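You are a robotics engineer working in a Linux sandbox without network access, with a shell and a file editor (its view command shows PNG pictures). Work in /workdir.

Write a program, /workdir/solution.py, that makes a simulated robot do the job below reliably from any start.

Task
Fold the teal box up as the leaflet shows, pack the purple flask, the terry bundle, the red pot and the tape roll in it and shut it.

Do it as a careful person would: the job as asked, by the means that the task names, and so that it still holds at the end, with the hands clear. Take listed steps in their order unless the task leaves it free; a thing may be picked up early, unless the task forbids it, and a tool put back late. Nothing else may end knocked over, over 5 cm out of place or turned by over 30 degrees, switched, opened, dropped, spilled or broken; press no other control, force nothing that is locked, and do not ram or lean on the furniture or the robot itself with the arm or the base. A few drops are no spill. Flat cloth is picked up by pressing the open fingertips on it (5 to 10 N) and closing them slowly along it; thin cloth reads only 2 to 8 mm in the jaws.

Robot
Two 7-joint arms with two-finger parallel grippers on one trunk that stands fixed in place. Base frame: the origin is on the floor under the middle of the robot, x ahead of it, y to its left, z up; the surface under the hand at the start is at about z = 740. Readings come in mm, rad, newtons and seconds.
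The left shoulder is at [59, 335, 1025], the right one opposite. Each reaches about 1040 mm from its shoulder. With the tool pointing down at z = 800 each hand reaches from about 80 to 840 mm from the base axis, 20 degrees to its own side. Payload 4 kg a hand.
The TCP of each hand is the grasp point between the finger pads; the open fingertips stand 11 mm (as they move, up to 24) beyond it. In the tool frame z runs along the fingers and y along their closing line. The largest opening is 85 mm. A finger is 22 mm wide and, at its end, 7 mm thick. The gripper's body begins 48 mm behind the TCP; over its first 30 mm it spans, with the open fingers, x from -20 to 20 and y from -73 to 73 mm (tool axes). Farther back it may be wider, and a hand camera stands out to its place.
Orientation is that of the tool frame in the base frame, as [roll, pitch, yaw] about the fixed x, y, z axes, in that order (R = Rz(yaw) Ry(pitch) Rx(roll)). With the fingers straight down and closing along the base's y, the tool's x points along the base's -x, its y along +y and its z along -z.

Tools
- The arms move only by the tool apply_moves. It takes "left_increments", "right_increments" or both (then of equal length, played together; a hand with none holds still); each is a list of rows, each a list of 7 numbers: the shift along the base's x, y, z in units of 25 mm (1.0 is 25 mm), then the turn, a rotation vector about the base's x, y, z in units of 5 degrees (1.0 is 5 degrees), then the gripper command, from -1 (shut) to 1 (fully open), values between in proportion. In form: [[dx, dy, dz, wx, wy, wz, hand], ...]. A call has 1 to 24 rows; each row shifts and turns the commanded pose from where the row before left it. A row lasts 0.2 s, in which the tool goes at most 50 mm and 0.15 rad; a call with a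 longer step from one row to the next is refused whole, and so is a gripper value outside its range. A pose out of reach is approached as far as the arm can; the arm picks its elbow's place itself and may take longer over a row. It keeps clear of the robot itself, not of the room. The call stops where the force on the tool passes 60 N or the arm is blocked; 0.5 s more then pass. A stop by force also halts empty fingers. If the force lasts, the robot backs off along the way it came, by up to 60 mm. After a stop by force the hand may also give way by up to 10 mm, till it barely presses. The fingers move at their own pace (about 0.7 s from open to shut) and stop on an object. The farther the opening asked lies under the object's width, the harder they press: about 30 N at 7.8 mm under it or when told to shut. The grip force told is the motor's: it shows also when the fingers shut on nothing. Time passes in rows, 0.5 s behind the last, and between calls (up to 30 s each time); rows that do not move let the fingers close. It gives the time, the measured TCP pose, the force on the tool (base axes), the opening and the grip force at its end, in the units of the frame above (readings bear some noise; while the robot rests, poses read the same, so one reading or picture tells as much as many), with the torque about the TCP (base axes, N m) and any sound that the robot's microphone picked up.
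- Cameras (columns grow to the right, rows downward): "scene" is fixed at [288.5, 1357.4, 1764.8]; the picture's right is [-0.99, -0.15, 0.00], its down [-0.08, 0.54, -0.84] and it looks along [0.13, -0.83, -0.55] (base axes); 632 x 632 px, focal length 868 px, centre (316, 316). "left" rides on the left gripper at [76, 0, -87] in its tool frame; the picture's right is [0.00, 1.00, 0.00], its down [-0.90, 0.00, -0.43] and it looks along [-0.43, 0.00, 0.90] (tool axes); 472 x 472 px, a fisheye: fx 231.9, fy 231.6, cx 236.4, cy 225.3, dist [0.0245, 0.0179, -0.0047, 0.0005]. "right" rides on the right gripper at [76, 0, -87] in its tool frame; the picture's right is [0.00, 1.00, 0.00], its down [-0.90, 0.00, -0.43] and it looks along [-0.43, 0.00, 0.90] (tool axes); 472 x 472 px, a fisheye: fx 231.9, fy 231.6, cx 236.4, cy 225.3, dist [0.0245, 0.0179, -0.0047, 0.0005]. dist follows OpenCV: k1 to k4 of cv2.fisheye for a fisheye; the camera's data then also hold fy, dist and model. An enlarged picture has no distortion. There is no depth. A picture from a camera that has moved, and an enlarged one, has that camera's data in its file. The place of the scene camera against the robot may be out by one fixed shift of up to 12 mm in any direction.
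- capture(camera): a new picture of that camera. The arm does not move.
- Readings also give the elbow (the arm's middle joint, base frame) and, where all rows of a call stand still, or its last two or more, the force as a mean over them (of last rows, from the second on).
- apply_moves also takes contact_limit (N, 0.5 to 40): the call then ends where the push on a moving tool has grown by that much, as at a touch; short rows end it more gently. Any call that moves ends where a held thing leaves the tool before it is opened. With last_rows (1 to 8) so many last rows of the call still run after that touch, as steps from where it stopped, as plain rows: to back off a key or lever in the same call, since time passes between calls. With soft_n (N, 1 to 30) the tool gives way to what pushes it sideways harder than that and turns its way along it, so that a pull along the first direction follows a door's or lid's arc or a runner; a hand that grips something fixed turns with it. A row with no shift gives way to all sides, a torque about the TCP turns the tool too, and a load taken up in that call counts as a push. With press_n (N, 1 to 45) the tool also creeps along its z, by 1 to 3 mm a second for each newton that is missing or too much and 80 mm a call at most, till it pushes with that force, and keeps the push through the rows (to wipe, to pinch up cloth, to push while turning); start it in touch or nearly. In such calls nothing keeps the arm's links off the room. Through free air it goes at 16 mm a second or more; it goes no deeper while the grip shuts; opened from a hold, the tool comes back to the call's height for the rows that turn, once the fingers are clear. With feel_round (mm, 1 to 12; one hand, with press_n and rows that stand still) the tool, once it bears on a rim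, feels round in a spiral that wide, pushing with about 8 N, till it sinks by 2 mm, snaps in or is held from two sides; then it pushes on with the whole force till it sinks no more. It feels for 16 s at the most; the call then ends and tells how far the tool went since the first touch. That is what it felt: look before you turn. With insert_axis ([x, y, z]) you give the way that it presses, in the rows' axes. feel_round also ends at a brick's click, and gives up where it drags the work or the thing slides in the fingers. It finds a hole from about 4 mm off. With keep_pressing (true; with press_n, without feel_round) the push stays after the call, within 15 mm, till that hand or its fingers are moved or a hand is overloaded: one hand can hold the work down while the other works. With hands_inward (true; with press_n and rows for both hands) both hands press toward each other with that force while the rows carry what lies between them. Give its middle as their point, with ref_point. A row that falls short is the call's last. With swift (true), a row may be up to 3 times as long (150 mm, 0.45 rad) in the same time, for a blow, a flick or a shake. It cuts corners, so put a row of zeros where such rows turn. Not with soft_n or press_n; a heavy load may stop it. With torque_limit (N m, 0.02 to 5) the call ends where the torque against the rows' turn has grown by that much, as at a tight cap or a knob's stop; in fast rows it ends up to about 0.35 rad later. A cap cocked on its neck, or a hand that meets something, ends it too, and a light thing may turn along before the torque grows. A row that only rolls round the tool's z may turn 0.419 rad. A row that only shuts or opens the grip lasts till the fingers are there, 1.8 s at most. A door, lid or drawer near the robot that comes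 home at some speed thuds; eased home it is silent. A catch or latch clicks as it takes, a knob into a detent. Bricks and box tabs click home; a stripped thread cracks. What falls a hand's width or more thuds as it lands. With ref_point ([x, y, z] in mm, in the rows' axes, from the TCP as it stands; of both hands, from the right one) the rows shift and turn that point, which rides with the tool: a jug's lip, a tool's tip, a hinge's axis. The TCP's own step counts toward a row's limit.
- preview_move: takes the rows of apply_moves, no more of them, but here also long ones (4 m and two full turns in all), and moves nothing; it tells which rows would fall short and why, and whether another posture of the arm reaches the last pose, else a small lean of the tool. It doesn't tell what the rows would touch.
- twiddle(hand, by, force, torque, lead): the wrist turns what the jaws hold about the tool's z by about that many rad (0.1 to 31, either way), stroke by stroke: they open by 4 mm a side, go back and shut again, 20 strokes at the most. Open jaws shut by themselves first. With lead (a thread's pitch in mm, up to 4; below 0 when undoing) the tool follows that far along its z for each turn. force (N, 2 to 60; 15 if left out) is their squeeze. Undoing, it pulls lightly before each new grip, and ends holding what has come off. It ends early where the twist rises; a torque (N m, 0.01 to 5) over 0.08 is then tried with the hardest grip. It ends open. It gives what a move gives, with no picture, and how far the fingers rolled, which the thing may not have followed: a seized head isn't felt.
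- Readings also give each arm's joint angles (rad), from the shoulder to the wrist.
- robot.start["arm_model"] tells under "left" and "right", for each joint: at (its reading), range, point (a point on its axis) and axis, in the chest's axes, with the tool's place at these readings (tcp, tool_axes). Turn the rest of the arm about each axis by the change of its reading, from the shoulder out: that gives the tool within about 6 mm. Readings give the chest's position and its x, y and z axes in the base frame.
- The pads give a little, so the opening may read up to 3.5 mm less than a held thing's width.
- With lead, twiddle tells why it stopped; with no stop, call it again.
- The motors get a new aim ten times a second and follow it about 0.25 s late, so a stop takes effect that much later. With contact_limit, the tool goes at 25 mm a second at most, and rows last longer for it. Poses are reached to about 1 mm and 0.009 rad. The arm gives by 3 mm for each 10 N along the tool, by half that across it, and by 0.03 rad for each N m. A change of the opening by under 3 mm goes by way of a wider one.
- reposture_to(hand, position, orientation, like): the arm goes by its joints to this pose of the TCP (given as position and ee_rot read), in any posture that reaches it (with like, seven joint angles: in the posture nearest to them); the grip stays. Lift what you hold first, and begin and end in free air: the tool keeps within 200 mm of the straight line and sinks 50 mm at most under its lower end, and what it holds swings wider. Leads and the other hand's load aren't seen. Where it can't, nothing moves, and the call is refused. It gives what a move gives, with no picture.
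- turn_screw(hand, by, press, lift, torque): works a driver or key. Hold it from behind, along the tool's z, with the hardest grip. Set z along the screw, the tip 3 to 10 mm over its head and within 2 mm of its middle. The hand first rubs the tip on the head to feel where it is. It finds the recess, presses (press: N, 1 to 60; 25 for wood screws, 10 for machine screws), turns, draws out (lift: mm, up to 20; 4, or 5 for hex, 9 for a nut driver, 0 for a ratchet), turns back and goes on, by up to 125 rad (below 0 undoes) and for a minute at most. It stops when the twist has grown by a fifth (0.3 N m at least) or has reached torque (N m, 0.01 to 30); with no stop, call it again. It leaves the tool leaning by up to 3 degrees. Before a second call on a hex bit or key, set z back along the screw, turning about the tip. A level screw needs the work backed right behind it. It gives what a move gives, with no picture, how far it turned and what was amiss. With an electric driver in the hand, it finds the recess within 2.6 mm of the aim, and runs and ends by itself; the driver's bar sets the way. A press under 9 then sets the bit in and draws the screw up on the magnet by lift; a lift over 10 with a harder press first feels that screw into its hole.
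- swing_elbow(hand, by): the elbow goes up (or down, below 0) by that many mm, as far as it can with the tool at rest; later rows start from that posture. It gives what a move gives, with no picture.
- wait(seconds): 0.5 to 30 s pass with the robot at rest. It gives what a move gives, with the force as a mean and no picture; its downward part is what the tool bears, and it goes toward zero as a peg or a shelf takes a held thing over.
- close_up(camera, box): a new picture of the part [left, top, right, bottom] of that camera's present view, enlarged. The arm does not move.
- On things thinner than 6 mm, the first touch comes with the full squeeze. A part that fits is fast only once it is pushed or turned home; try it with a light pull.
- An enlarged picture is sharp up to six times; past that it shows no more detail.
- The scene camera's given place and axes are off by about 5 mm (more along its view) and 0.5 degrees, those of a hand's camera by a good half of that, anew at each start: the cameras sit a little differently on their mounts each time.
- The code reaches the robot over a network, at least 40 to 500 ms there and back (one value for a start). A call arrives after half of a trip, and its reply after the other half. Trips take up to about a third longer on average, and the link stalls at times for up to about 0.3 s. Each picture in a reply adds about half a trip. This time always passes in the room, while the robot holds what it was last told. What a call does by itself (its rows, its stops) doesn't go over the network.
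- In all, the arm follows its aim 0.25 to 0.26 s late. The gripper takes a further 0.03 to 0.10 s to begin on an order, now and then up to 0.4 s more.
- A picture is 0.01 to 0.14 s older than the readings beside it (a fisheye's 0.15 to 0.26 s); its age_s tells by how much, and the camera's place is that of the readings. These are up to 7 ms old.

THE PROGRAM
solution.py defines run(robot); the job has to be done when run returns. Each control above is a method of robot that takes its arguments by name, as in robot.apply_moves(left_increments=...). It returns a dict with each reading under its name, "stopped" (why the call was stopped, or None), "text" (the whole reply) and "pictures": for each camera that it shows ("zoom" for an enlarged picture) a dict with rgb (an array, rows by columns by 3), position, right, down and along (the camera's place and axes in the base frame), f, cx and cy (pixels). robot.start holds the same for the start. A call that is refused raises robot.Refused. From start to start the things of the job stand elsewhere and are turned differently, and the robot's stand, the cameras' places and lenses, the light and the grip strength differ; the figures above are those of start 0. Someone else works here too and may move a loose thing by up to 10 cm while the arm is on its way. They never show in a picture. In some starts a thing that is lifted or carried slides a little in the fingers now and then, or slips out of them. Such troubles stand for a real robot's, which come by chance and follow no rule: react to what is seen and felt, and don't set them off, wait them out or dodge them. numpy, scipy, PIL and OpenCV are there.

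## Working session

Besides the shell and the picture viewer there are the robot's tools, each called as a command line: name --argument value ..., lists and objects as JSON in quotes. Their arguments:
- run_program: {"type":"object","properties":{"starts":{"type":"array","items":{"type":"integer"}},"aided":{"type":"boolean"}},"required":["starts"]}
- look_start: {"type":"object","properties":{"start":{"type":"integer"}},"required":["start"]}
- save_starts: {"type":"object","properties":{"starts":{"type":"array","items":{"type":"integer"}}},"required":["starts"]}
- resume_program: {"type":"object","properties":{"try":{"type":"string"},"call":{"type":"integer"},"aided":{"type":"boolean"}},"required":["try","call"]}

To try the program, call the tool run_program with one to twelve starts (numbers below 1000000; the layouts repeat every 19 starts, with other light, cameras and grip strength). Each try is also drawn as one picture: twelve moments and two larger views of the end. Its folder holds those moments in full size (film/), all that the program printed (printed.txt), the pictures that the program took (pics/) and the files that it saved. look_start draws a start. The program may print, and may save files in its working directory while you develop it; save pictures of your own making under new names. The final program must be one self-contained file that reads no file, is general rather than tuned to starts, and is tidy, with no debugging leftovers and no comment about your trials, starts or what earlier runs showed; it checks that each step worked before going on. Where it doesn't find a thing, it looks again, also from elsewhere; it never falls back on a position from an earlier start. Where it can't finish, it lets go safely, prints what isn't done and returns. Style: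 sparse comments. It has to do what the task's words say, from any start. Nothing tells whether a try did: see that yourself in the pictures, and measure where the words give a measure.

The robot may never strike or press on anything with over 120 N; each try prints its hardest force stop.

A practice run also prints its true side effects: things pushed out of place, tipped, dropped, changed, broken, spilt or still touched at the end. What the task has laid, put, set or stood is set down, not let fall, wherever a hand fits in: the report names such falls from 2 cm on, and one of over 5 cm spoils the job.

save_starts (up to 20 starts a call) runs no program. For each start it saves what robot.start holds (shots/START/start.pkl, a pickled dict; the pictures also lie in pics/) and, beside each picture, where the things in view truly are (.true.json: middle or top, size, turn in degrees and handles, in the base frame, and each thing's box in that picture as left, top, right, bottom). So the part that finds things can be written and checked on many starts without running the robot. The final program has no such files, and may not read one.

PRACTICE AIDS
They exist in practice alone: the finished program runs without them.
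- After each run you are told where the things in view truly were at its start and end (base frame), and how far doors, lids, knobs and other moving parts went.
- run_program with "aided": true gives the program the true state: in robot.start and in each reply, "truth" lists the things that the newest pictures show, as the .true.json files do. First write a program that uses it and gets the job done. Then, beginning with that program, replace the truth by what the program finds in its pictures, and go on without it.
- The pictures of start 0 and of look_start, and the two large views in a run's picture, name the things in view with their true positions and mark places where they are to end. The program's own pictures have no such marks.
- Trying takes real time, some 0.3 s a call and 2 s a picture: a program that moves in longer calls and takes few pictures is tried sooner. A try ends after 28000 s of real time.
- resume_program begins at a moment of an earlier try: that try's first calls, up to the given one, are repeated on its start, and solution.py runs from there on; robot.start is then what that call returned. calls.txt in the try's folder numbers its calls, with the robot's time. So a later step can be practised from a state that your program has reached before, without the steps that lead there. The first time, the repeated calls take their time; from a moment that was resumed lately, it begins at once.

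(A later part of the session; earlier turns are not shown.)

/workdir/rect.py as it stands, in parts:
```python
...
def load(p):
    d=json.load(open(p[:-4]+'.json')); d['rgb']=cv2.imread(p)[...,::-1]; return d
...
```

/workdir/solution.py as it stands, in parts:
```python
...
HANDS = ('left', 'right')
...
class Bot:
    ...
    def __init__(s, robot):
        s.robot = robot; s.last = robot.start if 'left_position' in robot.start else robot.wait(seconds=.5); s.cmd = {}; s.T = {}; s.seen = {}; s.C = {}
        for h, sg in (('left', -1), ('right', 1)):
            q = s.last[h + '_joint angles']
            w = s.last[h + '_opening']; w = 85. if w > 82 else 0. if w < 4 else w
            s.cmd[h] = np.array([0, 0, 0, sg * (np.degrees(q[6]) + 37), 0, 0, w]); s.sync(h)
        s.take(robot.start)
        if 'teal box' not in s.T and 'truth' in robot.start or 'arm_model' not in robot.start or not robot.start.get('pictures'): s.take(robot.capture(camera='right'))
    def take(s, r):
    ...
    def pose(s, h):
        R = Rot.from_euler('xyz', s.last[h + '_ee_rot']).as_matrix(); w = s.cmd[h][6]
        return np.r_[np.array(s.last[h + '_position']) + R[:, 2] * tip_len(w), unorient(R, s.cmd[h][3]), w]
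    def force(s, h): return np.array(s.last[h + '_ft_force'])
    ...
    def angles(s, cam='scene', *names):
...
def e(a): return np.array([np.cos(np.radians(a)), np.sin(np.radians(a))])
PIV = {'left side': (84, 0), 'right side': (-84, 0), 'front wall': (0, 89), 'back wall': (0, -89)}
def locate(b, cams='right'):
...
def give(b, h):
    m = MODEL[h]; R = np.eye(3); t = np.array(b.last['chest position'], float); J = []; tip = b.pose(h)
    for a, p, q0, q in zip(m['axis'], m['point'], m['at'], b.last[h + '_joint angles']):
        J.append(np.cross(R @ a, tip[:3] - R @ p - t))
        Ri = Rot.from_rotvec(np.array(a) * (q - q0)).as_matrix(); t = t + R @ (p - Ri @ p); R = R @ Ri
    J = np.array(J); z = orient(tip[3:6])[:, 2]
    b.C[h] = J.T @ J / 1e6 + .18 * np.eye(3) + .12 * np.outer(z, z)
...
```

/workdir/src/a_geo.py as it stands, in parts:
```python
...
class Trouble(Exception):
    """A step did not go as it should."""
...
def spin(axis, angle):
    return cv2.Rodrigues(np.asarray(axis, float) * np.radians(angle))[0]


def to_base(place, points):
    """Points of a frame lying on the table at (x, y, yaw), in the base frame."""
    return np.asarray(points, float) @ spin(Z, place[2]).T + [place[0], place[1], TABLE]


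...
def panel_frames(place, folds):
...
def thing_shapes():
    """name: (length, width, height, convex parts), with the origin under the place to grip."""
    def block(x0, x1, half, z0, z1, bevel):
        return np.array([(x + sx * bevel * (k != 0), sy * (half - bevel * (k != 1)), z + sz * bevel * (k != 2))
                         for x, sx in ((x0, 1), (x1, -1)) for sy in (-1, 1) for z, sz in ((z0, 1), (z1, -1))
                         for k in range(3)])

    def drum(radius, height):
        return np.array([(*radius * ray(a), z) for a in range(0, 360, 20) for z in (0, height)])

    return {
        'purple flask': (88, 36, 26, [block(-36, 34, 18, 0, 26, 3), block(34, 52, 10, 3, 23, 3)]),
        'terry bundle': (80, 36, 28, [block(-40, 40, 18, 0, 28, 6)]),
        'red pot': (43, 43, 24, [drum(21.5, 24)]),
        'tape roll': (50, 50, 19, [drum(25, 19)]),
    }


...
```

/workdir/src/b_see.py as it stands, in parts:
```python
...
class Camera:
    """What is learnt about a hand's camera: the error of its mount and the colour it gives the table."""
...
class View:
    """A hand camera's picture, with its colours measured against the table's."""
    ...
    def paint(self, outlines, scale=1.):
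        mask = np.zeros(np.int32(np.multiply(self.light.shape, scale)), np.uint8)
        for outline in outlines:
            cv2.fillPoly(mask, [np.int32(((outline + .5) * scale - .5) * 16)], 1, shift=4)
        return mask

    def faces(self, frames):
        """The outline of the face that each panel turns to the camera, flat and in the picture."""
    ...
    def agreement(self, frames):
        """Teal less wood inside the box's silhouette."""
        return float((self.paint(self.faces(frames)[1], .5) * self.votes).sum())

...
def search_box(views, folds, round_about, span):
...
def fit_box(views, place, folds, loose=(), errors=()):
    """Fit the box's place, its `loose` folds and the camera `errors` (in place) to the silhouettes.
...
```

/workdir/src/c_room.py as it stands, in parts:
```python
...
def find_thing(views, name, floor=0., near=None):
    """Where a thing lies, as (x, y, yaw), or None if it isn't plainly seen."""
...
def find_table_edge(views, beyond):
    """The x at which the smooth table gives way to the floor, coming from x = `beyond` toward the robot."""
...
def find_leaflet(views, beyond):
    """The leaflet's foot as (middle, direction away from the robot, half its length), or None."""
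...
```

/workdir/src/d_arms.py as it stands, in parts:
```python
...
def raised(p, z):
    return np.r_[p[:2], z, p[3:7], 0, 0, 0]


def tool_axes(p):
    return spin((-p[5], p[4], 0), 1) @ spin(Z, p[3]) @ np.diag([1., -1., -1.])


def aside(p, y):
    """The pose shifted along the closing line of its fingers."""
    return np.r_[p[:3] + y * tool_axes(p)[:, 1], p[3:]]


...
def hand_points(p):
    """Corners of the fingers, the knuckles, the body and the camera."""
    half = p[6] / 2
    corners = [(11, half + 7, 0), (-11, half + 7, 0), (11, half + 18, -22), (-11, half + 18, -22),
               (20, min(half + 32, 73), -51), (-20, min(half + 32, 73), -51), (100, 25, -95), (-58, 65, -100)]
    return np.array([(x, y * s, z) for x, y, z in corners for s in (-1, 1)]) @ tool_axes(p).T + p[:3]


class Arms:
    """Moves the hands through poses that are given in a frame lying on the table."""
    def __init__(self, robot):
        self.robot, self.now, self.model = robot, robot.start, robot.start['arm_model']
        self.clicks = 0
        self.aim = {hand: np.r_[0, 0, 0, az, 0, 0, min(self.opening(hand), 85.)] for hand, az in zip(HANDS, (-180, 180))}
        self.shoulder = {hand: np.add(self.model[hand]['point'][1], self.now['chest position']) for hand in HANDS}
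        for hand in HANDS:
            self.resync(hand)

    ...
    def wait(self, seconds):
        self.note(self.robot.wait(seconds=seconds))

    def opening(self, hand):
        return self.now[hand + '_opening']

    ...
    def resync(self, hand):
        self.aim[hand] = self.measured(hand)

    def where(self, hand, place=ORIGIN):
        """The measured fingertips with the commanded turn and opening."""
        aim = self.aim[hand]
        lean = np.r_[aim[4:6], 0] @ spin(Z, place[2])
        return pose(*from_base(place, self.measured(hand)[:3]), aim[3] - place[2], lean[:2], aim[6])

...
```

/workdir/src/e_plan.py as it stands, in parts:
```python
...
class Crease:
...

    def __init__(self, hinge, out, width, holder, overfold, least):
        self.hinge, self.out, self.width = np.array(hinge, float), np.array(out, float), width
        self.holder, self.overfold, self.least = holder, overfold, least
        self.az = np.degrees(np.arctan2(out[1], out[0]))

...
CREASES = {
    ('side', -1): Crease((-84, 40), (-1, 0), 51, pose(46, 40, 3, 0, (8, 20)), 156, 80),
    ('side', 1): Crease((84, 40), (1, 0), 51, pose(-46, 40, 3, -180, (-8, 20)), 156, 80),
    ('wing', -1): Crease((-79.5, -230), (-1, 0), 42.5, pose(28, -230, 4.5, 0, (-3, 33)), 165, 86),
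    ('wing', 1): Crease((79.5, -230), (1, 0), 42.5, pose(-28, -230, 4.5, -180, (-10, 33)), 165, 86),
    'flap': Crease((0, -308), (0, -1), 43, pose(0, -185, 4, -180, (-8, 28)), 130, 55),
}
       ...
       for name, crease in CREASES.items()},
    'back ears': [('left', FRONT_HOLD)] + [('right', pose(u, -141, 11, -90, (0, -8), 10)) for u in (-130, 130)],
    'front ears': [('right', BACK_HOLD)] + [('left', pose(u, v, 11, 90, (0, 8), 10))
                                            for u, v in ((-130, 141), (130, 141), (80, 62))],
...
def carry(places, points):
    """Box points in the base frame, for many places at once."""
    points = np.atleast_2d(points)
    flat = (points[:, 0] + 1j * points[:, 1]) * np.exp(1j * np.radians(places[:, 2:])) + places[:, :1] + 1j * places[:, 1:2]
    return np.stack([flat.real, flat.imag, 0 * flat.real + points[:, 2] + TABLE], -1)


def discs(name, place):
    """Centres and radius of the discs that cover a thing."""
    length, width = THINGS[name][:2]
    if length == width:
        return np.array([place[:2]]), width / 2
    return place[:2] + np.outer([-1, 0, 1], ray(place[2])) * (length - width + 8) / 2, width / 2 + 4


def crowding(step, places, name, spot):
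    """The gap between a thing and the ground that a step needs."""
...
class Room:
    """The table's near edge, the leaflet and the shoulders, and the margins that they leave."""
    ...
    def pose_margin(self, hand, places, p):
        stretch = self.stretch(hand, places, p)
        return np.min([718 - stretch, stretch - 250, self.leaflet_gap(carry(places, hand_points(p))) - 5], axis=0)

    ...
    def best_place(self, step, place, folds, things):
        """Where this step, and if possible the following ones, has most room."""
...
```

```bash
cd /workdir; cat > src/f_job.py <<'E'
# ---------------------------------------------------------------- the job

SLOTS = {'purple flask': (-35, 8, 90), 'terry bundle': (35, -35, 90), 'red pot': (-38, -56, 90), 'tape roll': (36, 36, 90)}


def front_edge(wall, roll, reach=48.):
    """(v, z) of a point on the inner wall, with the front wall and its roll at these angles."""
    return (89, 1.5) + 51.3 * ray(wall) + 6.7 * ray(wall + roll / 2) + reach * ray(wall + roll)


def lid_point(back, lid, reach=168., flap=0., beyond=0.):
    """(v, z) of a point on the lid, or `beyond` its end on the flap."""
    return ((89, 1.5) + 51 * ray(back) + reach * ray(back + lid) + beyond * ray(back + lid + flap)) * (-1, 1)


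class Job:
    def __init__(self, robot):
        self.robot, self.arms = robot, Arms(robot)
        self.cameras = {hand: Camera(robot.start['pictures'][hand]) for hand in HANDS}
        self.place, self.room = None, None
        self.folds, self.things, self.holding = {}, {}, {}

    # -- looking

    def look(self, *hands):
        self.arms.wait(.5)
        for hand in HANDS:
            if self.arms.where(hand)[2] > 60 and np.linalg.norm(self.arms.force(hand)) < 2.5:
                self.arms.resync(hand)
        return [View(self.cameras[hand], self.robot.capture(camera=hand)['pictures'][hand]) for hand in hands]

    def fit(self, views, place, measure):
        folds = dict(self.folds)
        for name in measure:
            folds[name] = max(np.arange(0., 121, 6), key=lambda angle: sum(
                view.agreement(panel_frames(place, {**folds, name: angle})) for view in views))
        loose = [name for name in (*CREASES, 'back', 'lid') if name in folds]
        place, folds, spread, count = fit_box(views, place, folds, loose)
        frames = panel_frames(place, folds)
        inside = np.concatenate([view.votes[view.paint(view.faces(frames)[1], .5) > 0] for view in views])
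        if count < 30 or (spread > (1.2, 1.2, .6)).any() or (inside < -.9).sum() > .04 * (inside > .9).sum():
            return False
        self.place = place
        self.folds.update({name: folds[name] for name in measure})
        return True

    def locate(self, *hands, measure=(), guess=None):
        """Find the box afresh, and the folds named in `measure`."""
        guess = self.place if guess is None else guess
        views = self.look(*hands)
        if not self.fit(views, guess, measure):
            views += self.look(*(hand for hand in HANDS if hand not in hands))
            if not any(self.fit(views, search_box(views, self.folds, guess, span), measure)
                       for span in ((20, 20, 8), (100, 100, 30))):
                raise Trouble('the box is not in plain view')
        return views

    def note_things(self, views):
        for name in THINGS:
            spot = find_thing(views, name)
            if spot is not None:
                self.things[name] = spot

    def survey(self, attempt):
        x = 410 + 30 * attempt
        self.arms.move(ORIGIN, left=pose(x, 230, 250, -180), right=pose(x, -160 - 30 * attempt, 260, 180))
        views = self.look(*HANDS)
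        self.place = search_box(views, {}, (500, -140, -10), (130, 160, 40))
        x, y = np.clip(self.place[:2], (380, -300), (500, 50))
        self.arms.move(ORIGIN, left=pose(x - 20, y + 200, 190, 0), right=pose(x - 20, y - 170, 190, 0))
        views += self.look(*HANDS)
        errors = [camera.error for camera in self.cameras.values()]
        self.place, _, _, count = fit_box(views, self.place, {}, errors=errors)
        edge, leaflet = find_table_edge(views, self.place[0] - 60), find_leaflet(views, self.place[0] + 60)
        if count < 300 or edge is None or leaflet is None:
            raise Trouble("the blank, the table's edge or the leaflet is not in plain view")
        self.room = Room(edge, leaflet, self.arms.shoulder)
        self.note_things(views)

    # -- small moves

    def move(self, **options):
        return self.arms.move(self.place, **options)

    def hold(self, hand, spot, bias=(0, 0), force=36.):
        """Press the card to the table with shut fingers, as hard as the arm's give allows."""
        if self.holding.get(hand) is spot:
            return
        self.move(**{hand: [raised(spot, 110), raised(spot, spot[2] + 5)]})
        push = np.r_[bias, -1.]
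        push *= min(force, 26 / np.linalg.norm(self.arms.give(hand) @ spin(Z, self.place[2]) @ push))
        self.holding[hand] = spot
        self.move(**{hand: [spot, np.r_[spot[:7], push]]}, step=5, still=2)
        if self.arms.force(hand)[2] < 10:
            raise Trouble('the holding fingers do not press on the card')

    def withdraw(self, hand, z=130):
        here = self.arms.where(hand, self.place)
        if self.holding.pop(hand, None) is not None:
            self.move(**{hand: [here, raised(here, here[2] + 14)]}, step=14)
        if here[2] < z - 25:
            self.move(**{hand: raised(here, z)})

    def stand_by(self, **rolls):
        """Take the named hands to their own ends of the box, and roll them there."""
        for hand in rolls:
            self.withdraw(hand)
        ways = {}
        for hand, az in rolls.items():
            spot = (10, 230, 160) if hand == 'left' else (30, -400, 240) if self.folds.get('back') else (30, -290, 170)
            old = self.arms.where(hand, self.place)[3]
            ways[hand] = [pose(*spot, old), pose(*spot, old if az is None else az)]
        self.move(**ways)

    def drag(self, goal):
        """Slide the box toward `goal` under the right fingertips; it follows them by about three quarters."""
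        change = goal - self.place
        change *= min(1, 140 / (np.hypot(*change[:2]) + 1), 25 / (abs(change[2]) + 1))
        shift = np.r_[change[:2], 0] @ spin(Z, self.place[2])
        az = np.clip(np.round(self.arms.where('right', self.place)[3] / 90) * 90, -90, 180)
        start = pose(*(-.15 * shift[:2] - (0, 5)), 3, az, w=56, push=(0, 0, -12))
        end = start + np.r_[1.3 * shift, 1.3 * change[2], [0] * 6]
        self.stand_by(left=None)
        self.withdraw('right')
        self.move(right=[raised(start, 130), raised(start, 8)])
        self.holding['right'] = start
        self.move(right=[start, start, *np.linspace(start, end, 9)], step=10, still=1)
        self.withdraw('right', 170)
        self.note_things(self.locate('right', 'left', guess=self.place + change))

    def make_room(self, step):
        """Slide the box to where the hands can do this step, and put aside what lies in the way."""
        for _ in range(6):
            here = self.place[None]
            gaps = {name: crowding(step, here, name, spot)[0] for name, spot in self.things.items()}
            free = min(gaps.values(), default=9) > 3
            if free and -26 < self.place[2] < 19 and self.room.margin(step, here, self.folds)[0] >= 0:
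                return
            goal = self.room.best_place(step, self.place, self.folds, self.things)
            way = np.linspace(self.place, goal, 6)
            for name, spot in list(self.things.items()):
                gap = crowding(step, way, name, spot)
                if gap[-1] < 8 or gap.min() < min(gaps[name], 0) - 4:
                    self.put_aside(name)
            if (abs(goal - self.place) > (5, 8, 2)).any():
                self.drag(goal)
            elif free:
                return
        raise Trouble('there is no room to work in')

    # -- folding

    def lift_edge(self, crease, grip):
        """Press on the cut edge and take it up by friction, till the crease keeps a bend."""
        finger, width = crease.finger, crease.width
        self.move(right=[finger(width + 6, 70), finger(width + 6, 4)])
        self.move(right=[finger(width + 6, 0, 0, -3), finger(width, 0, 1, -3), finger(width, 0, grip + 2, -4)], step=3, still=2)
        felt = self.arms.force('right', self.place)[:2] @ crease.out
        grip += np.clip(grip - felt, -5, 5)
        way = []
        for angle in range(0, 33, 4):
            c, s = ray(angle)
            bend = min(angle / 15, 1) * 220 / width
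            way.append(finger(width * c + 1.5 * s, 1.5 + width * s - 1.5 * c, grip * c + bend * s, bend * c - grip * s))
        self.move(right=way, step=3, still=2)
        lifted = np.linalg.norm(self.arms.force('right')) > 4
        self.move(right=[finger(width * .9, width * .45), finger(width + 6, width * .4), finger(width + 6, 1.5)], step=8)
        if not lifted:
            raise Trouble('the fingers slid off the edge')

    def push_over(self, crease, overfold):
        finger, width = crease.finger, crease.width

        def behind(angle):
            c, s = ray(angle)
            if angle <= 90:
                return finger(width * c + 1.5 * s, max(width * s - 7.5, 1), np.interp(angle, (10, 35, 70), (13, 9, 5)))
            return finger((width - 9) * c + 1.5 * s, 1.5 + (width - 9) * s - 1.5 * c, 220 / width * s, 220 / width * c)

        self.move(right=[finger(width, 1), behind(10)], step=5)
        self.move(right=[behind(angle) for angle in np.linspace(15, overfold, 27)], still=10)
        self.move(right=[behind(angle) for angle in np.linspace(overfold, 95, 7)] + [finger(26, width - 9), finger(26, 120)])

    def fold(self, name, attempt):
        crease = CREASES[name]
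        if attempt:
            self.inspect(name)
            if self.folds[name] >= crease.least:
                return
        self.make_room(name)
        self.stand_by(left=crease.holder[3], right=crease.az)
        self.move(left=raised(crease.holder, 130), right=crease.finger(crease.width, 130))
        self.hold('left', crease.holder, .25 * crease.out)
        self.locate('right')
        if self.folds.get(name, 0) < 9:
            self.lift_edge(crease, min(16, .65 * self.arms.force('left')[2]) + 2 * attempt)
        else:
            self.move(right=[crease.finger(crease.width + 6, z) for z in (70, 1.5)])
        self.push_over(crease, crease.overfold + 3 * attempt)
        self.inspect(name)
        if self.folds[name] < crease.least:
            raise Trouble(f'it stands at only {self.folds[name]:.0f} degrees')

    def inspect(self, name):
        crease = CREASES[name]
        self.stand_by(left=None)
        self.move(right=crease.finger(-120, 130))
        self.note_things(self.locate('right', 'left', measure=[name]))

    def fold_ear(self, hand, su, sv):
        """Sweep the ear in with the opening fingers, then pinch it back against its side."""
        def inner(u, v, z, w):
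            return pose(su * (u + w / 2), sv * v, z, 90 * sv, (0, 8 * sv), w)

        self.move(**{hand: [inner(125, 141, 100, 10), inner(125, 141, 11, 10)]})
        self.move(**{hand: [inner(*p) for p in ((99, 141, 11, 20), (76, 136, 11, 30), (76, 136, 11, 30), (60, 120, 11, 46),
                                                (50, 102, 11, 54), (44, 90, 11, 54), (44, 75, 16, 54), (48, 62, 21, 50))]}, step=7)
        self.move(**{hand: [inner(86.5 - w, 62, 25, w) for w in (36, 30, 24, 18, 13)]}, still=3)
        self.move(**{hand: [inner(62, 62, 25, 25), inner(52, 62, 25, 35)]
                     + [inner(44, v, z, 52) for v, z in ((62, 25), (80, 25), (105, 25), (105, 100))]}, step=12)

    def fold_ears(self, sv, attempt):
        hand, other, spot = ('left', 'right', BACK_HOLD) if sv > 0 else ('right', 'left', FRONT_HOLD)
        self.make_room('front ears' if sv > 0 else 'back ears')
        self.stand_by(**{hand: 90 * sv, other: spot[3]})
        self.hold(other, spot, force=25)
        for su in (-1, 1):
            self.move(**{hand: pose(70 * su, 145 * sv, 120, 90 * sv, (0, 8 * sv), 10)})
            self.locate(hand)
            self.fold_ear(hand, su, sv)
            self.folds['ear', su, sv] = 90.
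        self.move(**{hand: pose(0, 145 * sv, 120, 90 * sv, (0, 8 * sv), 10)})
        self.locate(hand)

    def raise_front(self):
        def face(v, z):
            return pose(0, v + 11, z, 90)

        self.move(left=[face(201, 100), face(201, 4)])
        self.move(left=[face(201, -2), face(196, -2), face(189, -2), face(189, -2)]
                  + [face(*(front_edge(a, min(a, 14)) - (6, 1))) for a in (1, 3, 6, 10, 14, 18, 22, 26, 30, 34)], step=5)
        self.move(left=[face(*(front_edge(a, 14) - (1, 0))) for a in (26, 18)] + [face(203, 25), face(203, 1.5)], step=10)
        self.move(left=[face(188, 1.5)] + [face(*(front_edge(a, min(a, 20)) - (np.interp(a, (20, 60), (6, 1)), 13)))
                                           for a in range(8, 69, 4)] + [face(105, 85)], step=7, still=1)
        arc = [(75, 20), (85, 20)] + [(90, roll) for roll in range(22, 105, 8)]
        self.move(left=[face(*(front_edge(a, roll, 38) + 2 * ray(a + roll - 90) - (3, 0))) for a, roll in arc]
                  + [face(50, 48)], step=8, still=12)
        self.move(left=[face(*p) for p in ((55, 70), (75, 82), (100, 85), (135, 80), (160, 80), (160, 130))], step=12)

    def roll_front(self):
        def inner(v, z, w, lean=12):
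            return aside(pose(0, v, z, 0, (0, lean), w), -w / 2)

        self.move(left=[inner(165, 130, 40), inner(165, 70, 40)])
        self.move(left=[inner(*p) for p in ((130, 72, 50), (100, 76, 60), (70, 76, 66), (56, 66, 70), (52, 54, 70))], step=8, still=1)
        self.move(left=[inner(*p) for p in ((52, 42, 66, 8), (54, 32, 56, 4), (58, 26, 44, 2))], step=5, still=1)
        self.move(left=[inner(91 - w, z, w, 0) for w, z in ((30, 22), (24, 18), (18, 16))], still=2)
        self.move(left=inner(86, 16, 0, 0), still=3)
        self.move(left=pose(0, 86, 16, 0, w=14), still=2)

    def latch_front(self):
        """With the walls loosely between the left fingers, press the tabs down into their slots."""
        def pinch(u, v, w):
            return pose(u, v, 24, 0, (10, 0), w)

        def press(z, force=0):
            return pose(-50, 85, z, 180, (-10, 0), push=(0, 0, -force))

        self.move(left=[pose(0, 80, 18, 0, w=34), pose(0, 80, 20, 0, w=34), pinch(55, 80, 34)], step=8)
        self.move(left=pinch(55, 84, 14), still=3)
        self.withdraw('right', 120)
        self.move(right=[pose(-90, -30, 130, az, (-10, 0)) for az in (-90, 180)] + [press(100), press(66)])
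        self.move(right=[press(57), press(55, 30)], step=3, still=2)
        for _ in range(3):
            self.move(left=pinch(55, 86, 0), still=2)
            self.move(left=pinch(55, 86, 14), still=3)
            if self.arms.clicks >= 2:
                break
        self.move(right=[press(66), press(100)], step=8)

    def fold_front(self, attempt):
        self.make_room('front wall')
        if 'right' not in self.holding:
            self.stand_by(left=90, right=-90)
            self.hold('right', BACK_HOLD, force=25)
            self.move(left=pose(0, 145, 120, 90))
            self.locate('left')
        self.arms.clicks = 0
        self.raise_front()
        self.folds.update(front=50., top=28., inner=20.)
        self.roll_front()
        if self.arms.clicks < 2:
            self.latch_front()
        self.move(left=self.arms.where('left', self.place) + np.eye(10)[6] * 26, still=2)
        if self.arms.clicks < 2:
            raise Trouble('the tabs did not click home')
        self.folds.update(front=90., top=80., inner=99.)
        self.stand_by(left=None, right=None)
        self.note_things(self.locate('left', 'right'))

    def pinch_front(self, grip):
        back = -tool_axes(grip)[:, 2]
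        clear = np.r_[grip[:3] + 70 * back, grip[3:6], 32, 0, 0, 0]
        self.move(left=[raised(clear, 140), clear, np.r_[grip[:6], 32, 0, 0, 0]])
        self.move(left=grip, still=3)
        if not 6 < self.arms.opening('left') < 14:
            raise Trouble('the front wall is not between the fingers')

    def raise_lid(self, attempt):
        def on_flap(back, flap, w, beyond=20):
            return pose(0, *lid_point(back, 0, 168, flap, beyond), 180, (0, back + flap - 90), w)

        self.make_room('lid')
        self.stand_by(left=-180, right=180)
        self.pinch_front(pose(0, 86, 30, -180))
        flap = self.folds['flap']
        self.move(right=on_flap(0, flap, 36, 130))
        self.locate('right')
        self.move(right=on_flap(0, flap, 36))
        self.move(right=on_flap(0, flap, 0), still=2)
        self.move(right=[on_flap(a, np.interp(a, (35, 90), (flap, 20)), 0) for a in range(5, 91, 5)], still=20)
        self.move(right=[on_flap(a, np.interp(a, (55, 90), (50, 20)), 0) for a in range(85, 54, -5)])
        self.move(right=[on_flap(55, 50, 40)] * 3 + [on_flap(55, 50, 40, 90)])
        self.move(left=pose(0, 86, 30, -180, w=32), still=2)
        self.folds.update(back=35., lid=0., flap=50.)
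        self.stand_by(left=None, right=None)
        self.note_things(self.locate('left', 'right', measure=['back']))
        if self.folds['back'] < 18:
            raise Trouble('the back wall did not come up')

    # -- packing

    def best_grip(self, name, spot, floor):
        """The left hand's pose on a thing, in the thing's frame, with most room round it."""
        length, width = THINGS[name][:2]
        others = [discs(other, place) for other, place in self.things.items() if other != name]
        frames = panel_frames(self.place, self.folds)
        card = np.vstack([panel[3] @ frames[n][0].T + frames[n][1] for n, panel in PANELS.items()])
        card = card[card[:, 2] > TABLE + 12]
        options = []
        for az in np.arange(-360, 361, 180 if length > width else 20) - np.round(spot[2] / 180) * 180:
            if not ROLL_RANGE['left'][0] <= az + spot[2] <= ROLL_RANGE['left'][1]:
                continue
            for tilt, cant in ((t, c) for t in (0, -10, 10, -20, 20) for c in (0, -8, 8)):
                grip = pose(0, 0, floor + 4 + .19 * abs(tilt) + .5 * abs(cant), az, tilt * ray(az) + cant * ray(az + 90), width + 26)
                points = to_base(spot, hand_points(grip))
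                gaps = [np.linalg.norm(points[:8, None, :2] - centres, axis=2).min() - radius for centres, radius in others]
                gaps += [np.linalg.norm(points[:12, None] - card, axis=2).min(initial=99) - 8]
                margin = self.room.pose_margin('left', np.array([spot]), grip)[0]
                merit = 3 * min(margin, 5) + min(gaps + [15]) - .25 * abs(tilt) - .8 * abs(cant) - .01 * abs(az + spot[2] + 150)
                options.append((merit, grip))
        return max(options, key=lambda option: option[0])[1]

    def spot_thing(self, name, attempt=0):
        """Look for a thing from where the left hand is, then from several places over the table."""
        x, y = self.things.get(name, (480, 200))[:2]
        for station in (None, (min(x, 620), y, 190, -180), (450, 230, 260, -180), (520, 200, 230, -90), (430, 0, 280, -180)):
            if station:
                self.withdraw('left')
                self.arms.move(ORIGIN, left=pose(*station))
            views = self.look('left')
            self.note_things(views)
            spot = find_thing(views, name)
            if spot is not None:
                return spot
        raise Trouble(f'the {name} is nowhere to be seen')

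    def pick(self, name):
        """Lift a thing with the left hand; returns the hand's pose on it, in the thing's frame."""
        length, width, height, _ = THINGS[name]
        self.withdraw('left')
        spot = self.things[name] if name in self.things else self.spot_thing(name)
        for _ in range(4):
            grip = self.best_grip(name, spot, 0)
            self.arms.move(spot, left=[raised(grip, 120), raised(grip, 75)])
            old, spot = spot, self.spot_thing(name)
            if length > width:
                spot[2] += np.round((old[2] - spot[2]) / 180) * 180 * (name == 'terry bundle')
                spot[2] += np.round((old[2] - spot[2]) / 360) * 360
            if np.hypot(*(spot - old)[:2]) < 15 and abs(spot[2] - old[2]) < 20 and self.arms.where('left')[2] < 90:
                break
        else:
            raise Trouble(f'the {name} keeps moving')
        self.arms.move(spot, left=raised(grip, height + 10))
        if self.arms.move(spot, left=grip, touch=6):
            raise Trouble(f'the fingers met something beside the {name}')
        grip[6] = width - 12
        self.arms.move(spot, left=grip, still=3)
        if not width - 7 < self.arms.opening('left') < width + 5:
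            raise Trouble(f'the {name} is not between the fingers')
        self.arms.move(spot, left=raised(grip, grip[2] + 68), step=16)
        return grip

    def set_down(self, name, grip, spot, floor):
        width = THINGS[name][1]
        self.arms.move(spot, left=raised(grip, grip[2] + 68), step=20)
        self.look('left')
        self.arms.move(spot, left=raised(grip, grip[2] + 40), step=16)
        self.arms.move(spot, left=raised(grip, grip[2] + floor - 5), touch=4)
        here = self.arms.where('left', spot)
        here[2] += .5
        here[6] = width + 9
        self.arms.move(spot, left=here, still=3)
        self.arms.move(spot, left=raised(here, 110), step=16)
        self.things[name] = np.array(spot, float)

    def put_aside(self, name):
        self.stand_by(right=None)
        grip = self.pick(name)
        spots = np.stack(np.meshgrid(np.arange(self.room.edge + 90, 640, 15), np.arange(200., 341, 14)), -1).reshape(-1, 2)
        gaps = [np.linalg.norm(spots - place[:2], axis=1) for other, place in self.things.items() if other != name]
        merit = np.min(gaps + [np.full(len(spots), 125.)], axis=0) - .05 * np.linalg.norm(spots - (450, 270), axis=1)
        self.set_down(name, grip, (*spots[merit.argmax()], self.things[name][2] if 0 else self.arms.where('left')[3] - grip[3]), 0)

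    def pack(self, name, attempt):
        self.stand_by(right=None)
        grip = self.pick(name)
        u, v, yaw = SLOTS[name]
        tilt = grip[4:6] @ ray(grip[3])
        if name == 'purple flask':
            az = yaw + grip[3] - 360 * np.round((yaw + grip[3]) / 360)
        else:
            az = -90 if tilt * v >= 0 else 90
        grip[4:6] = tilt * ray(grip[3])
        spot = (*to_base(self.place, (u, v, 0))[:2], self.place[2] + az - grip[3])
        self.set_down(name, grip, spot, 3)
        self.move(left=pose(0, 60, 150, az, w=60))
        views = self.locate('left')
        found = find_thing(views, name, 3, spot)
        if found is None or np.hypot(*(found - spot)[:2]) > 12:
            raise Trouble(f'the {name} is not in its place')
        self.things[name] = found

    # -- shutting

    def shut(self, attempt):
        def behind(back, lid, reach, lean, w, force=0.):
            inward = ray(back + lid + 90) * (-1, 1)
            return aside(pose(0, *(lid_point(back, lid, reach) - 1.5 * inward), 180, (0, -lean), w,
                              (0, *(force * inward))), -w / 2 - 5)

        def face(v, z, lean=0):
            return pose(0, v + 11, z, -90, (0, lean))

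        self.stand_by(left=-180, right=180)
        self.locate('left', 'right')
        grip = pose(-50, 86, 38, -180, (-43, 0))
        self.pinch_front(grip)
        self.move(right=[pose(0, -350, 240, 180, (0, -45)), behind(30, 0, 150, 55, 0)])
        self.move(right=[behind(a, np.interp(a, (50, 90), (0, 10)), 150, np.interp(a, (30, 90), (55, 40)), 0) for a in range(35, 91, 5)])
        self.move(right=[behind(90, a, np.interp(a, (10, 40), (150, 70)), 45, np.interp(a, (10, 40), (0, 78)), 2) for a in range(15, 46, 5)]
                  + [behind(90, 45, 70, 48, 78, 3), behind(90, 52, 70, 44, 78, 3)], still=1)
        self.move(left=[pose(-50, 86, 38, -180, (-43, 0), 26)] * 2 + [pose(-81, 86, 71, -180, (-43, 0), 26),
                  pose(-81, 156, 81, -180, (-43, 0)), pose(-40, 170, 90, -90, (0, 15)), pose(0, 160, 72, -90, (0, 10))])
        self.move(right=[behind(90, a, 70, np.interp(a, (45, 72), (48, 33)), 78, 3) for a in (55, 60, 65, 70, 72)], still=1)
        self.move(left=[face(115, 64), face(90, 60), face(75, 59)], step=6, still=1)
        self.move(right=[behind(90, a, 70, 31, 78, 7) for a in (75, 78, 81)], left=[face(76, 58), face(78, 58), face(80, 58)], still=2)
        self.move(left=[face(100, 62), face(100, 110), face(40, 110, 10), face(40, 85, 10)])
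        self.move(left=face(45, 50, 10), right=behind(90, 89, 70, 29, 78, 3), step=4, still=2)
        here = self.arms.where('right', self.place)
        self.move(right=[here + np.r_[0, v, z, [0] * 7] for v, z in ((-10, 15), (-50, 100))])
        self.move(left=[face(45, 70, 10), face(100, 150, 10)], step=8)
        self.folds.update(back=88., lid=93., flap=88.)
        self.stand_by(left=None, right=None)
        self.locate('left', 'right', measure=['lid'])

    def steps(self):
        yield 'look round', self.survey, ()
        for su, which in ((-1, 'near'), (1, 'far')):
            yield f'fold the {which} side', self.fold, (('side', su),)
        yield 'fold the back ears', self.fold_ears, (-1,)
        yield 'fold the front ears', self.fold_ears, (1,)
        yield 'fold the front wall', self.fold_front, ()
        for su, which in ((-1, 'near'), (1, 'far')):
            yield f'fold the {which} wing', self.fold, (('wing', su),)
        yield 'fold the flap', self.fold, ('flap',)
        yield 'raise the back wall', self.raise_lid, ()
        for name in SLOTS:
            yield f'pack the {name}', self.pack, (name,)
        yield 'shut the lid', self.shut, ()

    def back_off(self):
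        for hand in HANDS:
            self.withdraw(hand)


E
cat > dev/tail.py <<'E'
# ---- dev harness
import pickle, time, base64, traceback, zlib
class Proxy:
    def __init__(s, r): s.r = r; s.start = r.start; s.Refused = r.Refused; s.n = N0; s.T = {}; s.log = []; s.new = {}; s.t = 0
    def __getattr__(s, k):
        f = getattr(s.r, k)
        def g(**kw):
            r = f(**kw); s.n += 1; s.t = r.get('t', s.t)
            T = {t['name'].replace('teal box ', ''): t for t in r.get('truth', []) or []}
            if k == 'capture': s.T.update(T); s.new.update(T)
            s.log.append(dict(n=s.n, call=k, truth=T if k == 'capture' else None, r={a: b for a, b in r.items() if a not in ('pictures', 'truth')}, cam=kw.get('camera')))
            if r.get('heard'): print('   heard', r['heard'], 'call', s.n)
            return r
        return g
def fmt(v, d=1): return '[' + ' '.join(f'{x:.{d}f}' for x in v) + ']'
SHORT = {'left side': ('side', 1), 'right side': ('side', -1), 'left lid wing': ('wing', 1), 'right lid wing': ('wing', -1), 'lid flap': 'flap', 'back wall': 'back', 'lid': 'lid', 'front wall': 'front', 'wall top': 'top', 'inner wall': 'inner',
         'left front ear': ('ear', 1, 1), 'right front ear': ('ear', -1, 1), 'left back ear': ('ear', 1, -1), 'right back ear': ('ear', -1, -1)}
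def nm(k): return k if isinstance(k, str) else k[0][0] + ''.join('+' if x > 0 else '-' for x in k[1:])
def true_place(T):
    PIV = {'left side': (84, 0), 'right side': (-84, 0), 'front wall': (0, 89), 'back wall': (0, -89)}
    t = T.get('teal box')
    if not t: return None
    A = [(0, 0)] + [p for n, p in PIV.items() if n in T]; B = [t['centre'][:2]] + [T[n]['pivot'][:2] for n in PIV if n in T]
    A = np.array(A, float); B = np.array(B, float); a = (A - A.mean(0)) @ [1, 1j]; c = (B - B.mean(0)) @ [1, 1j]
    th = np.degrees(np.angle((c * a.conj()).sum() + 8000 * np.exp(1j * np.radians(t['yaw'] % 360 - 180))))
    return np.r_[B.mean(0) - spin(Z, th)[:2, :2] @ A.mean(0), th]
class Dev(Job):
    seen = {}
    def look(s, *hands):
        s.robot.new = {} if len(hands) and not getattr(s, 'inloc', 0) == 2 else s.robot.new
        if getattr(s, 'inloc', 0): s.inloc = 2
        v = super().look(*hands)
        for l in s.robot.log[-len(hands):] if hands else []: l['state'] = dict(place=s.place, folds=dict(s.folds), step=getattr(s, 'title', ''))
        return v
    def report(s, tag=''):
        T = s.robot.new; p = true_place(T); o = ''
        for n, t in sorted(T.items()):
            if 'now' in t and abs(t['now'] - s.seen.get(n, 0)) > 1.8: s.seen[n] = t['now']; o += f" {nm(SHORT[n])}={t['now']:.0f}"
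        if p is not None:
            e = s.place - p
            if np.abs(e[:2]).max() > 1.4 or abs(e[2]) > .7 or T['teal box']['tilt'] > 1: o += f" ERR{fmt(e)} tilt{T['teal box']['tilt']}"
        if o or tag: print(f'   @{s.robot.n}{tag}{o}')
    def locate(s, *hands, **kw):
        s.inloc = 1
        try: v = super().locate(*hands, **kw)
        finally: s.inloc = 0
        s.report(''.join(f' est {nm(k)}={s.folds[k]:.0f}' for k in kw.get('measure', ()))); return v
    def peek(s, tag, *hands):
        s.look(*hands); s.report(' ' + tag + ' ' + ' '.join(f'{h[0]}{fmt(s.arms.where(h, s.place)[:3])}F{fmt(s.arms.force(h, s.place))}w{s.arms.opening(h)}' for h in hands))
    def drag(s, goal):
        p = s.place.copy(); super().drag(goal); print('   drag', fmt(goal - p, 0), 'got', fmt(s.place - p, 0), 'at', fmt(s.place, 0))
    def lift_edge(s, c, grip):
        n = len(s.robot.log); F = s.arms.force('left')[2]
        try: super().lift_edge(c, grip)
        finally: print(f'   hold {F:.0f} grip {grip:.0f}', *(fmt(np.array(l['r']['right_ft_force']) @ spin(Z, s.place[2]), 0) for l in s.robot.log[n + 1:n + 3]))
    def state(s):
        a = s.arms
        return dict(cameras={h: c.__dict__ for h, c in s.cameras.items()}, place=s.place, room=s.room and s.room.__dict__, folds=s.folds, things=s.things, holding=s.holding, aim=a.aim, model=a.model, shoulder=a.shoulder, clicks=a.clicks, seen=s.seen)
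    def mark(s, title):
        MARKS[title] = (s.robot.n, pickle.dumps(s.state()))
        pickle.dump(dict(log=s.robot.log, marks=MARKS), open('log.pkl', 'wb'))
MARKS = {}
def restore(robot):
    d = pickle.loads(zlib.decompress(base64.b64decode(STATE))); j = Dev.__new__(Dev); j.robot = robot; a = j.arms = Arms.__new__(Arms)
    a.robot = robot; a.now = robot.r.start if 'left_position' in robot.r.start else robot.wait(seconds=.5)
    a.aim, a.model, a.shoulder, a.clicks = d['aim'], d['model'], d['shoulder'], d['clicks']; j.cameras = {}
    for h, c in d['cameras'].items(): j.cameras[h] = Camera.__new__(Camera); j.cameras[h].__dict__ = c
    j.room = Room(**d['room']); j.place, j.folds, j.things, j.seen = d['place'], d['folds'], d['things'], d['seen']
    j.holding = {h: next((q for q in (BACK_HOLD, FRONT_HOLD) if (q == p).all()), p) for h, p in d['holding'].items()}
    return j
def run(robot):
    robot = Proxy(robot); job = restore(robot) if STATE else Dev(robot); on = not STATE
    try:
        if 'experiment' in globals(): return experiment(job)
        for title, step, args in job.steps():
            on = on or title == FIRST
            if not on: continue
            job.mark(title); job.title = title
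            if title == LAST: return
            print(f'{title} @{robot.n} t{robot.t:.0f}')
            for attempt in range(TRIES):
                try: step(*args, attempt); break
                except Trouble as e:
                    print('  TROUBLE', str(e)[:150], '@', robot.n, traceback.extract_tb(e.__traceback__)[1].name, [f.lineno for f in traceback.extract_tb(e.__traceback__)[1:4]]); job.back_off()
            else: return
            if title == 'look round': job.robot.new = job.robot.T; job.report(f' {fmt(job.place)} edge {job.room.edge} leaf {fmt(job.room.leaflet[0], 0)} {job.room.leaflet[1]} {job.room.leaflet[2]:.0f} things {len(job.things)} ' + ' '.join(fmt(c.error) for c in job.cameras.values()))
    except Exception: traceback.print_exc()
    finally: job.mark('end'); print('end', robot.n, robot.t)
E
cat > mk.py <<'E'
"""mk.py [from=RUN:title] [last=title] [tries=n] [exp=file]"""
import sys,glob,pickle,base64,zlib,py_compile
o=dict(a.split('=',1) for a in sys.argv[1:]); src=''.join(open(f).read() for f in sorted(glob.glob('/workdir/src/[a-f]_*.py')))
state='';first='';n=0
if 'from' in o:
    run,key=o['from'].split(':'); d=glob.glob(f'/workdir/runs/{run}*')[0]; M=pickle.load(open(d+'/log.pkl','rb'))['marks']
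    first=[k for k in M if key in k][0]; n,st=M[first]; state=base64.b64encode(zlib.compress(st)).decode(); print('resume',d.split('/')[-1],n,first)
src+=f"N0={n}; STATE={state!r}; FIRST={o.get('first',first)!r}; LAST={o.get('last','')!r}; TRIES={o.get('tries',2)}\n"+open('/workdir/dev/tail.py').read()
if 'exp' in o: src+=open(o['exp']).read()
open('/workdir/solution.py','w').write(src); py_compile.compile('/workdir/solution.py',doraise=True)
E
python3 mk.py last='fold the back ears'
```

```text
(no output)
```

run_program --starts '[3,5]' --aided true

```text
start 3: the program ran to its end; ended at 54 s after 32 calls; force stops 0; side effects: none; picture: runs/029_start3/film.png
truly, at the start (base frame, mm): teal box middle [550.0, -269.0, 741.0], turned 138.0 degrees; purple flask middle [682.0, 113.0, 753.0], turned 28.0 degrees; teal box inside top [549.0, -270.0, 743.0], turned 138.0 degrees; terry bundle middle [544.0, 75.0, 754.0], turned 12.0 degrees; red pot middle [562.0, -18.0, 752.0], turned 38.0 degrees; tape roll middle [432.0, 130.0, 749.0], turned -147.0 degrees; teal box back wall middle [473.0, -354.0, 741.0], turned to -0.0 degrees (shut 90.0, open 0.0); teal box right back ear middle [392.0, -280.0, 741.0], turned to 0.0 degrees (shut 90.0, open 0.0); teal box right side middle [468.0, -195.0, 741.0], turned to 0.0 degrees (shut 90.0, open 0.0); teal box lid middle [399.0, -435.0, 741.0], turned to -0.0 degrees (shut 90.0, open 0.0); teal box right lid wing middle [323.0, -371.0, 741.0], turned to 0.0 degrees (shut 90.0, open 0.0); teal box left back ear middle [554.0, -427.0, 741.0], turned to 0.0 degrees (shut 90.0, open 0.0); teal box left side middle [631.0, -342.0, 741.0], turned to -0.0 degrees (shut 90.0, open 0.0); teal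 box front wall middle [627.0, -184.0, 741.0], turned to -0.0 degrees (shut 90.0, open 0.0); teal box right front ear middle [546.0, -110.0, 741.0], turned to -0.0 degrees (shut 90.0, open 0.0); teal box left lid wing middle [471.0, -504.0, 741.0], turned to 0.0 degrees (shut 90.0, open 0.0)
truly, at the end (base frame, mm): teal box middle [550.0, -269.0, 741.0], turned 138.0 degrees; purple flask middle [682.0, 113.0, 753.0], turned 28.0 degrees; teal box inside top [549.0, -270.0, 743.0], turned 138.0 degrees; terry bundle middle [544.0, 75.0, 754.0], turned 12.0 degrees; red pot middle [450.0, 271.0, 752.0], turned 38.0 degrees; tape roll middle [432.0, 130.0, 749.0], turned -147.0 degrees; teal box lid flap middle [329.0, -513.0, 741.0], turned to 0.0 degrees (shut 90.0, open 0.0); teal box inner wall middle [665.0, -141.0, 741.0], turned to -0.0 degrees (shut 90.0, open 0.0); teal box lid middle [399.0, -435.0, 741.0], turned to -0.0 degrees (shut 90.0, open 0.0); teal box wall top middle [646.0, -162.0, 741.0], turned to -0.0 degrees (shut 90.0, open 0.0); teal box left lid wing middle [471.0, -504.0, 741.0], turned to 0.0 degrees (shut 90.0, open 0.0); teal box right front ear middle [546.0, -110.0, 741.0], turned to -0.0 degrees (shut 90.0, open 0.0); teal box front wall middle [627.0, -184.0, 741.0], turned to -0.0 degrees (shut 90.0, open 0.0); teal box right lid wing middle [323.0, -371.0, 741.0], turned to 0.0 degrees (shut 90.0, open 0.0); teal box back wall middle [473.0, -354.0, 741.0], turned to -0.0 degrees (shut 90.0, open 0.0); teal box left back ear middle [554.0, -427.0, 741.0], turned to 0.0 degrees (shut 90.0, open 0.0)
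truly, parts that move: teal box back wall turns from 90 (shut) to 0 (open) degrees: -0 at the start, -0 to -0 on the way, -0 at the end; teal box right back ear turns from 90 (shut) to 0 (open) degrees: 0 at the start, 0 to 0 on the way, 0 at the end; teal box right side turns from 90 (shut) to 0 (open) degrees: 0 at the start, 0 to 0 on the way, 0 at the end; teal box lid turns from 90 (shut) to 0 (open) degrees: -0 at the start, -0 to -0 on the way, -0 at the end; teal box right lid wing turns from 90 (shut) to 0 (open) degrees: 0 at the start, 0 to 0 on the way, 0 at the end; teal box left back ear turns from 90 (shut) to 0 (open) degrees: 0 at the start, 0 to 0 on the way, 0 at the end; teal box left side turns from 90 (shut) to 0 (open) degrees: -0 at the start, -0 to -0 on the way, -0 at the end; teal box front wall turns from 90 (shut) to 0 (open) degrees: -0 at the start, -0 to -0 on the way, -0 at the end
look round @0 t0
   @9 [550.1 -268.7 -42.0] edge 346.0 leaf [782 -345] -6.0 212 things 4 [-0.3 1.5 -6.1 0.1 -0.0 -0.1] [2.4 -1.0 2.5 0.0 -0.2 0.1]
fold the near side @9 t12
  TROUBLE left hand out of reach, approached as far as the arm can @ 31 fold [778, 734, 1126]
  TROUBLE left hand out of reach, approached as far as the arm can @ 32 fold [775, 794, 701]
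end 32 54.3

start 5: the program ran to its end; ended at 144 s after 71 calls; force stops 0; side effects: none; picture: runs/029_start5/film.png
truly, at the start (base frame, mm): teal box middle [433.0, -179.0, 741.0], turned 168.0 degrees; purple flask middle [395.0, 160.0, 753.0], turned 9.0 degrees; teal box inside top [432.0, -180.0, 743.0], turned 168.0 degrees; terry bundle middle [531.0, 292.0, 754.0], turned -31.0 degrees; red pot middle [445.0, 83.0, 752.0], turned 166.0 degrees; tape roll middle [569.0, 190.0, 749.0], turned 38.0 degrees; teal box back wall middle [408.0, -291.0, 741.0], turned to -0.0 degrees (shut 90.0, open 0.0); teal box right side middle [326.0, -155.0, 741.0], turned to 0.0 degrees (shut 90.0, open 0.0); teal box left side middle [540.0, -202.0, 741.0], turned to 0.0 degrees (shut 90.0, open 0.0); teal box front wall middle [458.0, -67.0, 741.0], turned to -0.0 degrees (shut 90.0, open 0.0); teal box right back ear middle [301.0, -267.0, 741.0], turned to 0.0 degrees (shut 90.0, open 0.0); leaflet middle [682.0, -230.0, 873.0], turned -91.0 degrees; teal box left back ear middle [515.0, -314.0, 741.0], turned to 0.0 degrees (shut 90.0, open 0.0); teal box wall top middle [464.0, -38.0, 741.0], turned to -0.0 degrees (shut 90.0, open 0.0); teal box right front ear middle [351.0, -43.0, 741.0], turned to -0.0 degrees (shut 90.0, open 0.0); teal box inner wall middle [470.0, -11.0, 741.0], turned to 0.0 degrees (shut 90.0, open 0.0)
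truly, at the end (base frame, mm): teal box middle [385.0, -243.0, 741.0], turned 176.0 degrees; purple flask middle [395.0, 160.0, 753.0], turned 9.0 degrees; teal box inside top [385.0, -244.0, 743.0], turned 176.0 degrees; terry bundle middle [531.0, 292.0, 754.0], turned -31.0 degrees; red pot middle [445.0, 83.0, 752.0], turned 166.0 degrees; tape roll middle [569.0, 190.0, 749.0], turned 38.0 degrees; teal box right side middle [298.0, -237.0, 767.0], turned to 83.1 degrees (shut 90.0, open 0.0); teal box right front ear middle [295.0, -123.0, 765.0], turned to -22.1 degrees (shut 90.0, open 0.0); teal box front wall middle [393.0, -128.0, 742.0], turned to 0.2 degrees (shut 90.0, open 0.0); teal box left side middle [473.0, -248.0, 767.0], turned to 82.1 degrees (shut 90.0, open 0.0); teal box wall top middle [395.0, -99.0, 742.0], turned to -0.0 degrees (shut 90.0, open 0.0); teal box left front ear middle [487.0, -135.0, 766.0], turned to -12.9 degrees (shut 90.0, open 0.0); teal box inner wall middle [397.0, -71.0, 742.0], turned to -0.0 degrees (shut 90.0, open 0.0); teal box right back ear middle [280.0, -348.0, 766.0], turned to -22.0 degrees (shut 90.0, open 0.0); teal box back wall middle [378.0, -357.0, 742.0], turned to 0.0 degrees (shut 90.0, open 0.0); teal box left back ear middle [471.0, -362.0, 766.0], turned to -12.9 degrees (shut 90.0, open 0.0)
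truly, parts that move: teal box back wall turns from 90 (shut) to 0 (open) degrees: -0 at the start, -0 to 0.1 on the way, 0 at the end; teal box right side turns from 90 (shut) to 0 (open) degrees: 0 at the start, 0 to 152.6 on the way, 83.1 at the end; teal box left side turns from 90 (shut) to 0 (open) degrees: 0 at the start, 0 to 148.1 on the way, 82.1 at the end; teal box front wall turns from 90 (shut) to 0 (open) degrees: -0 at the start, -0 to 0.2 on the way, 0.2 at the end; teal box right back ear turns from 90 (shut) to 0 (open) degrees: 0 at the start, -50.1 to 0.2 on the way, -22 at the end; teal box left back ear turns from 90 (shut) to 0 (open) degrees: 0 at the start, -32.1 to 0.2 on the way, -12.9 at the end; teal box wall top turns from 90 (shut) to 0 (open) degrees: -0 at the start, -0 to -0 on the way, -0 at the end; teal box right front ear turns from 90 (shut) to 0 (open) degrees: -0 at the start, -50.2 to -0 on the way, -22.1 at the end
look round @0 t0
   @9 [432.9 -178.2 -12.6] edge 247.0 leaf [586 -223] -1.5 215 things 4 [0.9 1.3 -2.0 -0.2 -0.2 0.1] [0.2 -0.8 2.8 -0.2 -0.2 0.4]
fold the near side @9 t11
   drag [-11 -34 17] got [-10 -17 3] at [423 -196 -10]
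   hold 27 grip 16 [-15 -1 7] [-17 1 3]
   @40 est s-=84 e--=-22 e-+=-22 s-=84
fold the far side @40 t77
   drag [-37 -67 18] got [-39 -46 6] at [385 -242 -4]
   hold 35 grip 16 [15 -2 7] [16 1 3]
   @71 est s+=82 e+-=-13 e++=-13 s+=82
end 71 143.7
```

```bash
cd /workdir; python3 - <<'E'
s=open('src/f_job.py').read()
old=s[s.index("    def stand_by(self"):s.index("    def make_room")]
new='''    def stand_by(self, **rolls):
        """Take the named hands to their own ends of the box, and roll them there."""
        x, y, yaw = self.place
        spots = {'left': (min(x, 470), max(y + 230, 40), 160),
                 'right': (np.clip(x, 440, 520), *((y - 400, 240) if self.folds.get('back') else (y - 290, 170)))}
        ways = {}
        for hand, az in rolls.items():
            self.withdraw(hand)
            old = self.arms.aim[hand][3]
            ways[hand] = [pose(*spots[hand], old), pose(*spots[hand], old if az is None else az + yaw)]
        self.arms.move(ORIGIN, **ways)

    def drag(self, goal):
        """Slide the box toward `goal` under a finger of each hand; it lags them a little."""
        change = goal - self.place
        change *= min(1, 150 / (np.hypot(*change[:2]) + 1), 30 / (abs(change[2]) + 1))
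        places = self.place + np.outer(np.linspace(-.1, 1.1, 9), change)
        for hand in HANDS:
            self.withdraw(hand)
        ways = {}
        for hand, v in (('left', 25), ('right', -215)):
            track = carry(places, (0, v, 0))[:, 0, :2]
            home = self.arms.shoulder[hand][:2] - track
            distance = np.linalg.norm(home, axis=1).max()
            lean = home[4] / np.linalg.norm(home[4]) * np.clip((distance - 600) / 5.5, 0, 35) + (0, 10 * np.sign(v))
            az = np.clip(self.arms.aim[hand][3], *((-180, 90) if hand == 'left' else (-90, 180)))
            ways[hand] = [pose(*point, 4, az, lean, push=(0, 0, -10)) for point in track]
        for z in (130, 10):
            self.arms.move(ORIGIN, **{hand: raised(way[0], z) for hand, way in ways.items()})
        self.holding = {hand: way[0] for hand, way in ways.items()}
        self.arms.move(ORIGIN, step=10, still=1, **{hand: way[:1] * 2 + way for hand, way in ways.items()})
        for hand in HANDS:
            self.withdraw(hand)
        self.stand_by(left=None)
        self.note_things(self.locate('right', 'left', guess=self.place + change))

'''
s=s.replace(old,new)
s=s.replace("np.linspace(15, overfold, 27)], still=10)","np.linspace(15, overfold, 27)], still=2)\n        self.arms.wait(crease.dwell)")
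open('src/f_job.py','w').write(s)
s=open('src/e_plan.py').read()
s=s.replace("holder, overfold, least):","holder, overfold, dwell, least):").replace("self.holder, self.overfold, self.least = holder, overfold, least","self.holder, self.overfold, self.dwell, self.least = holder, overfold, dwell, least")
s=s.replace("156, 80)","148, 12, 78)").replace("165, 86)","165, 3, 86)").replace("130, 55)","130, 1, 55)")
open('src/e_plan.py','w').write(s)
E
python3 mk.py from=029_start3:near
```

```text
resume 029_start3 9 fold the near side
```

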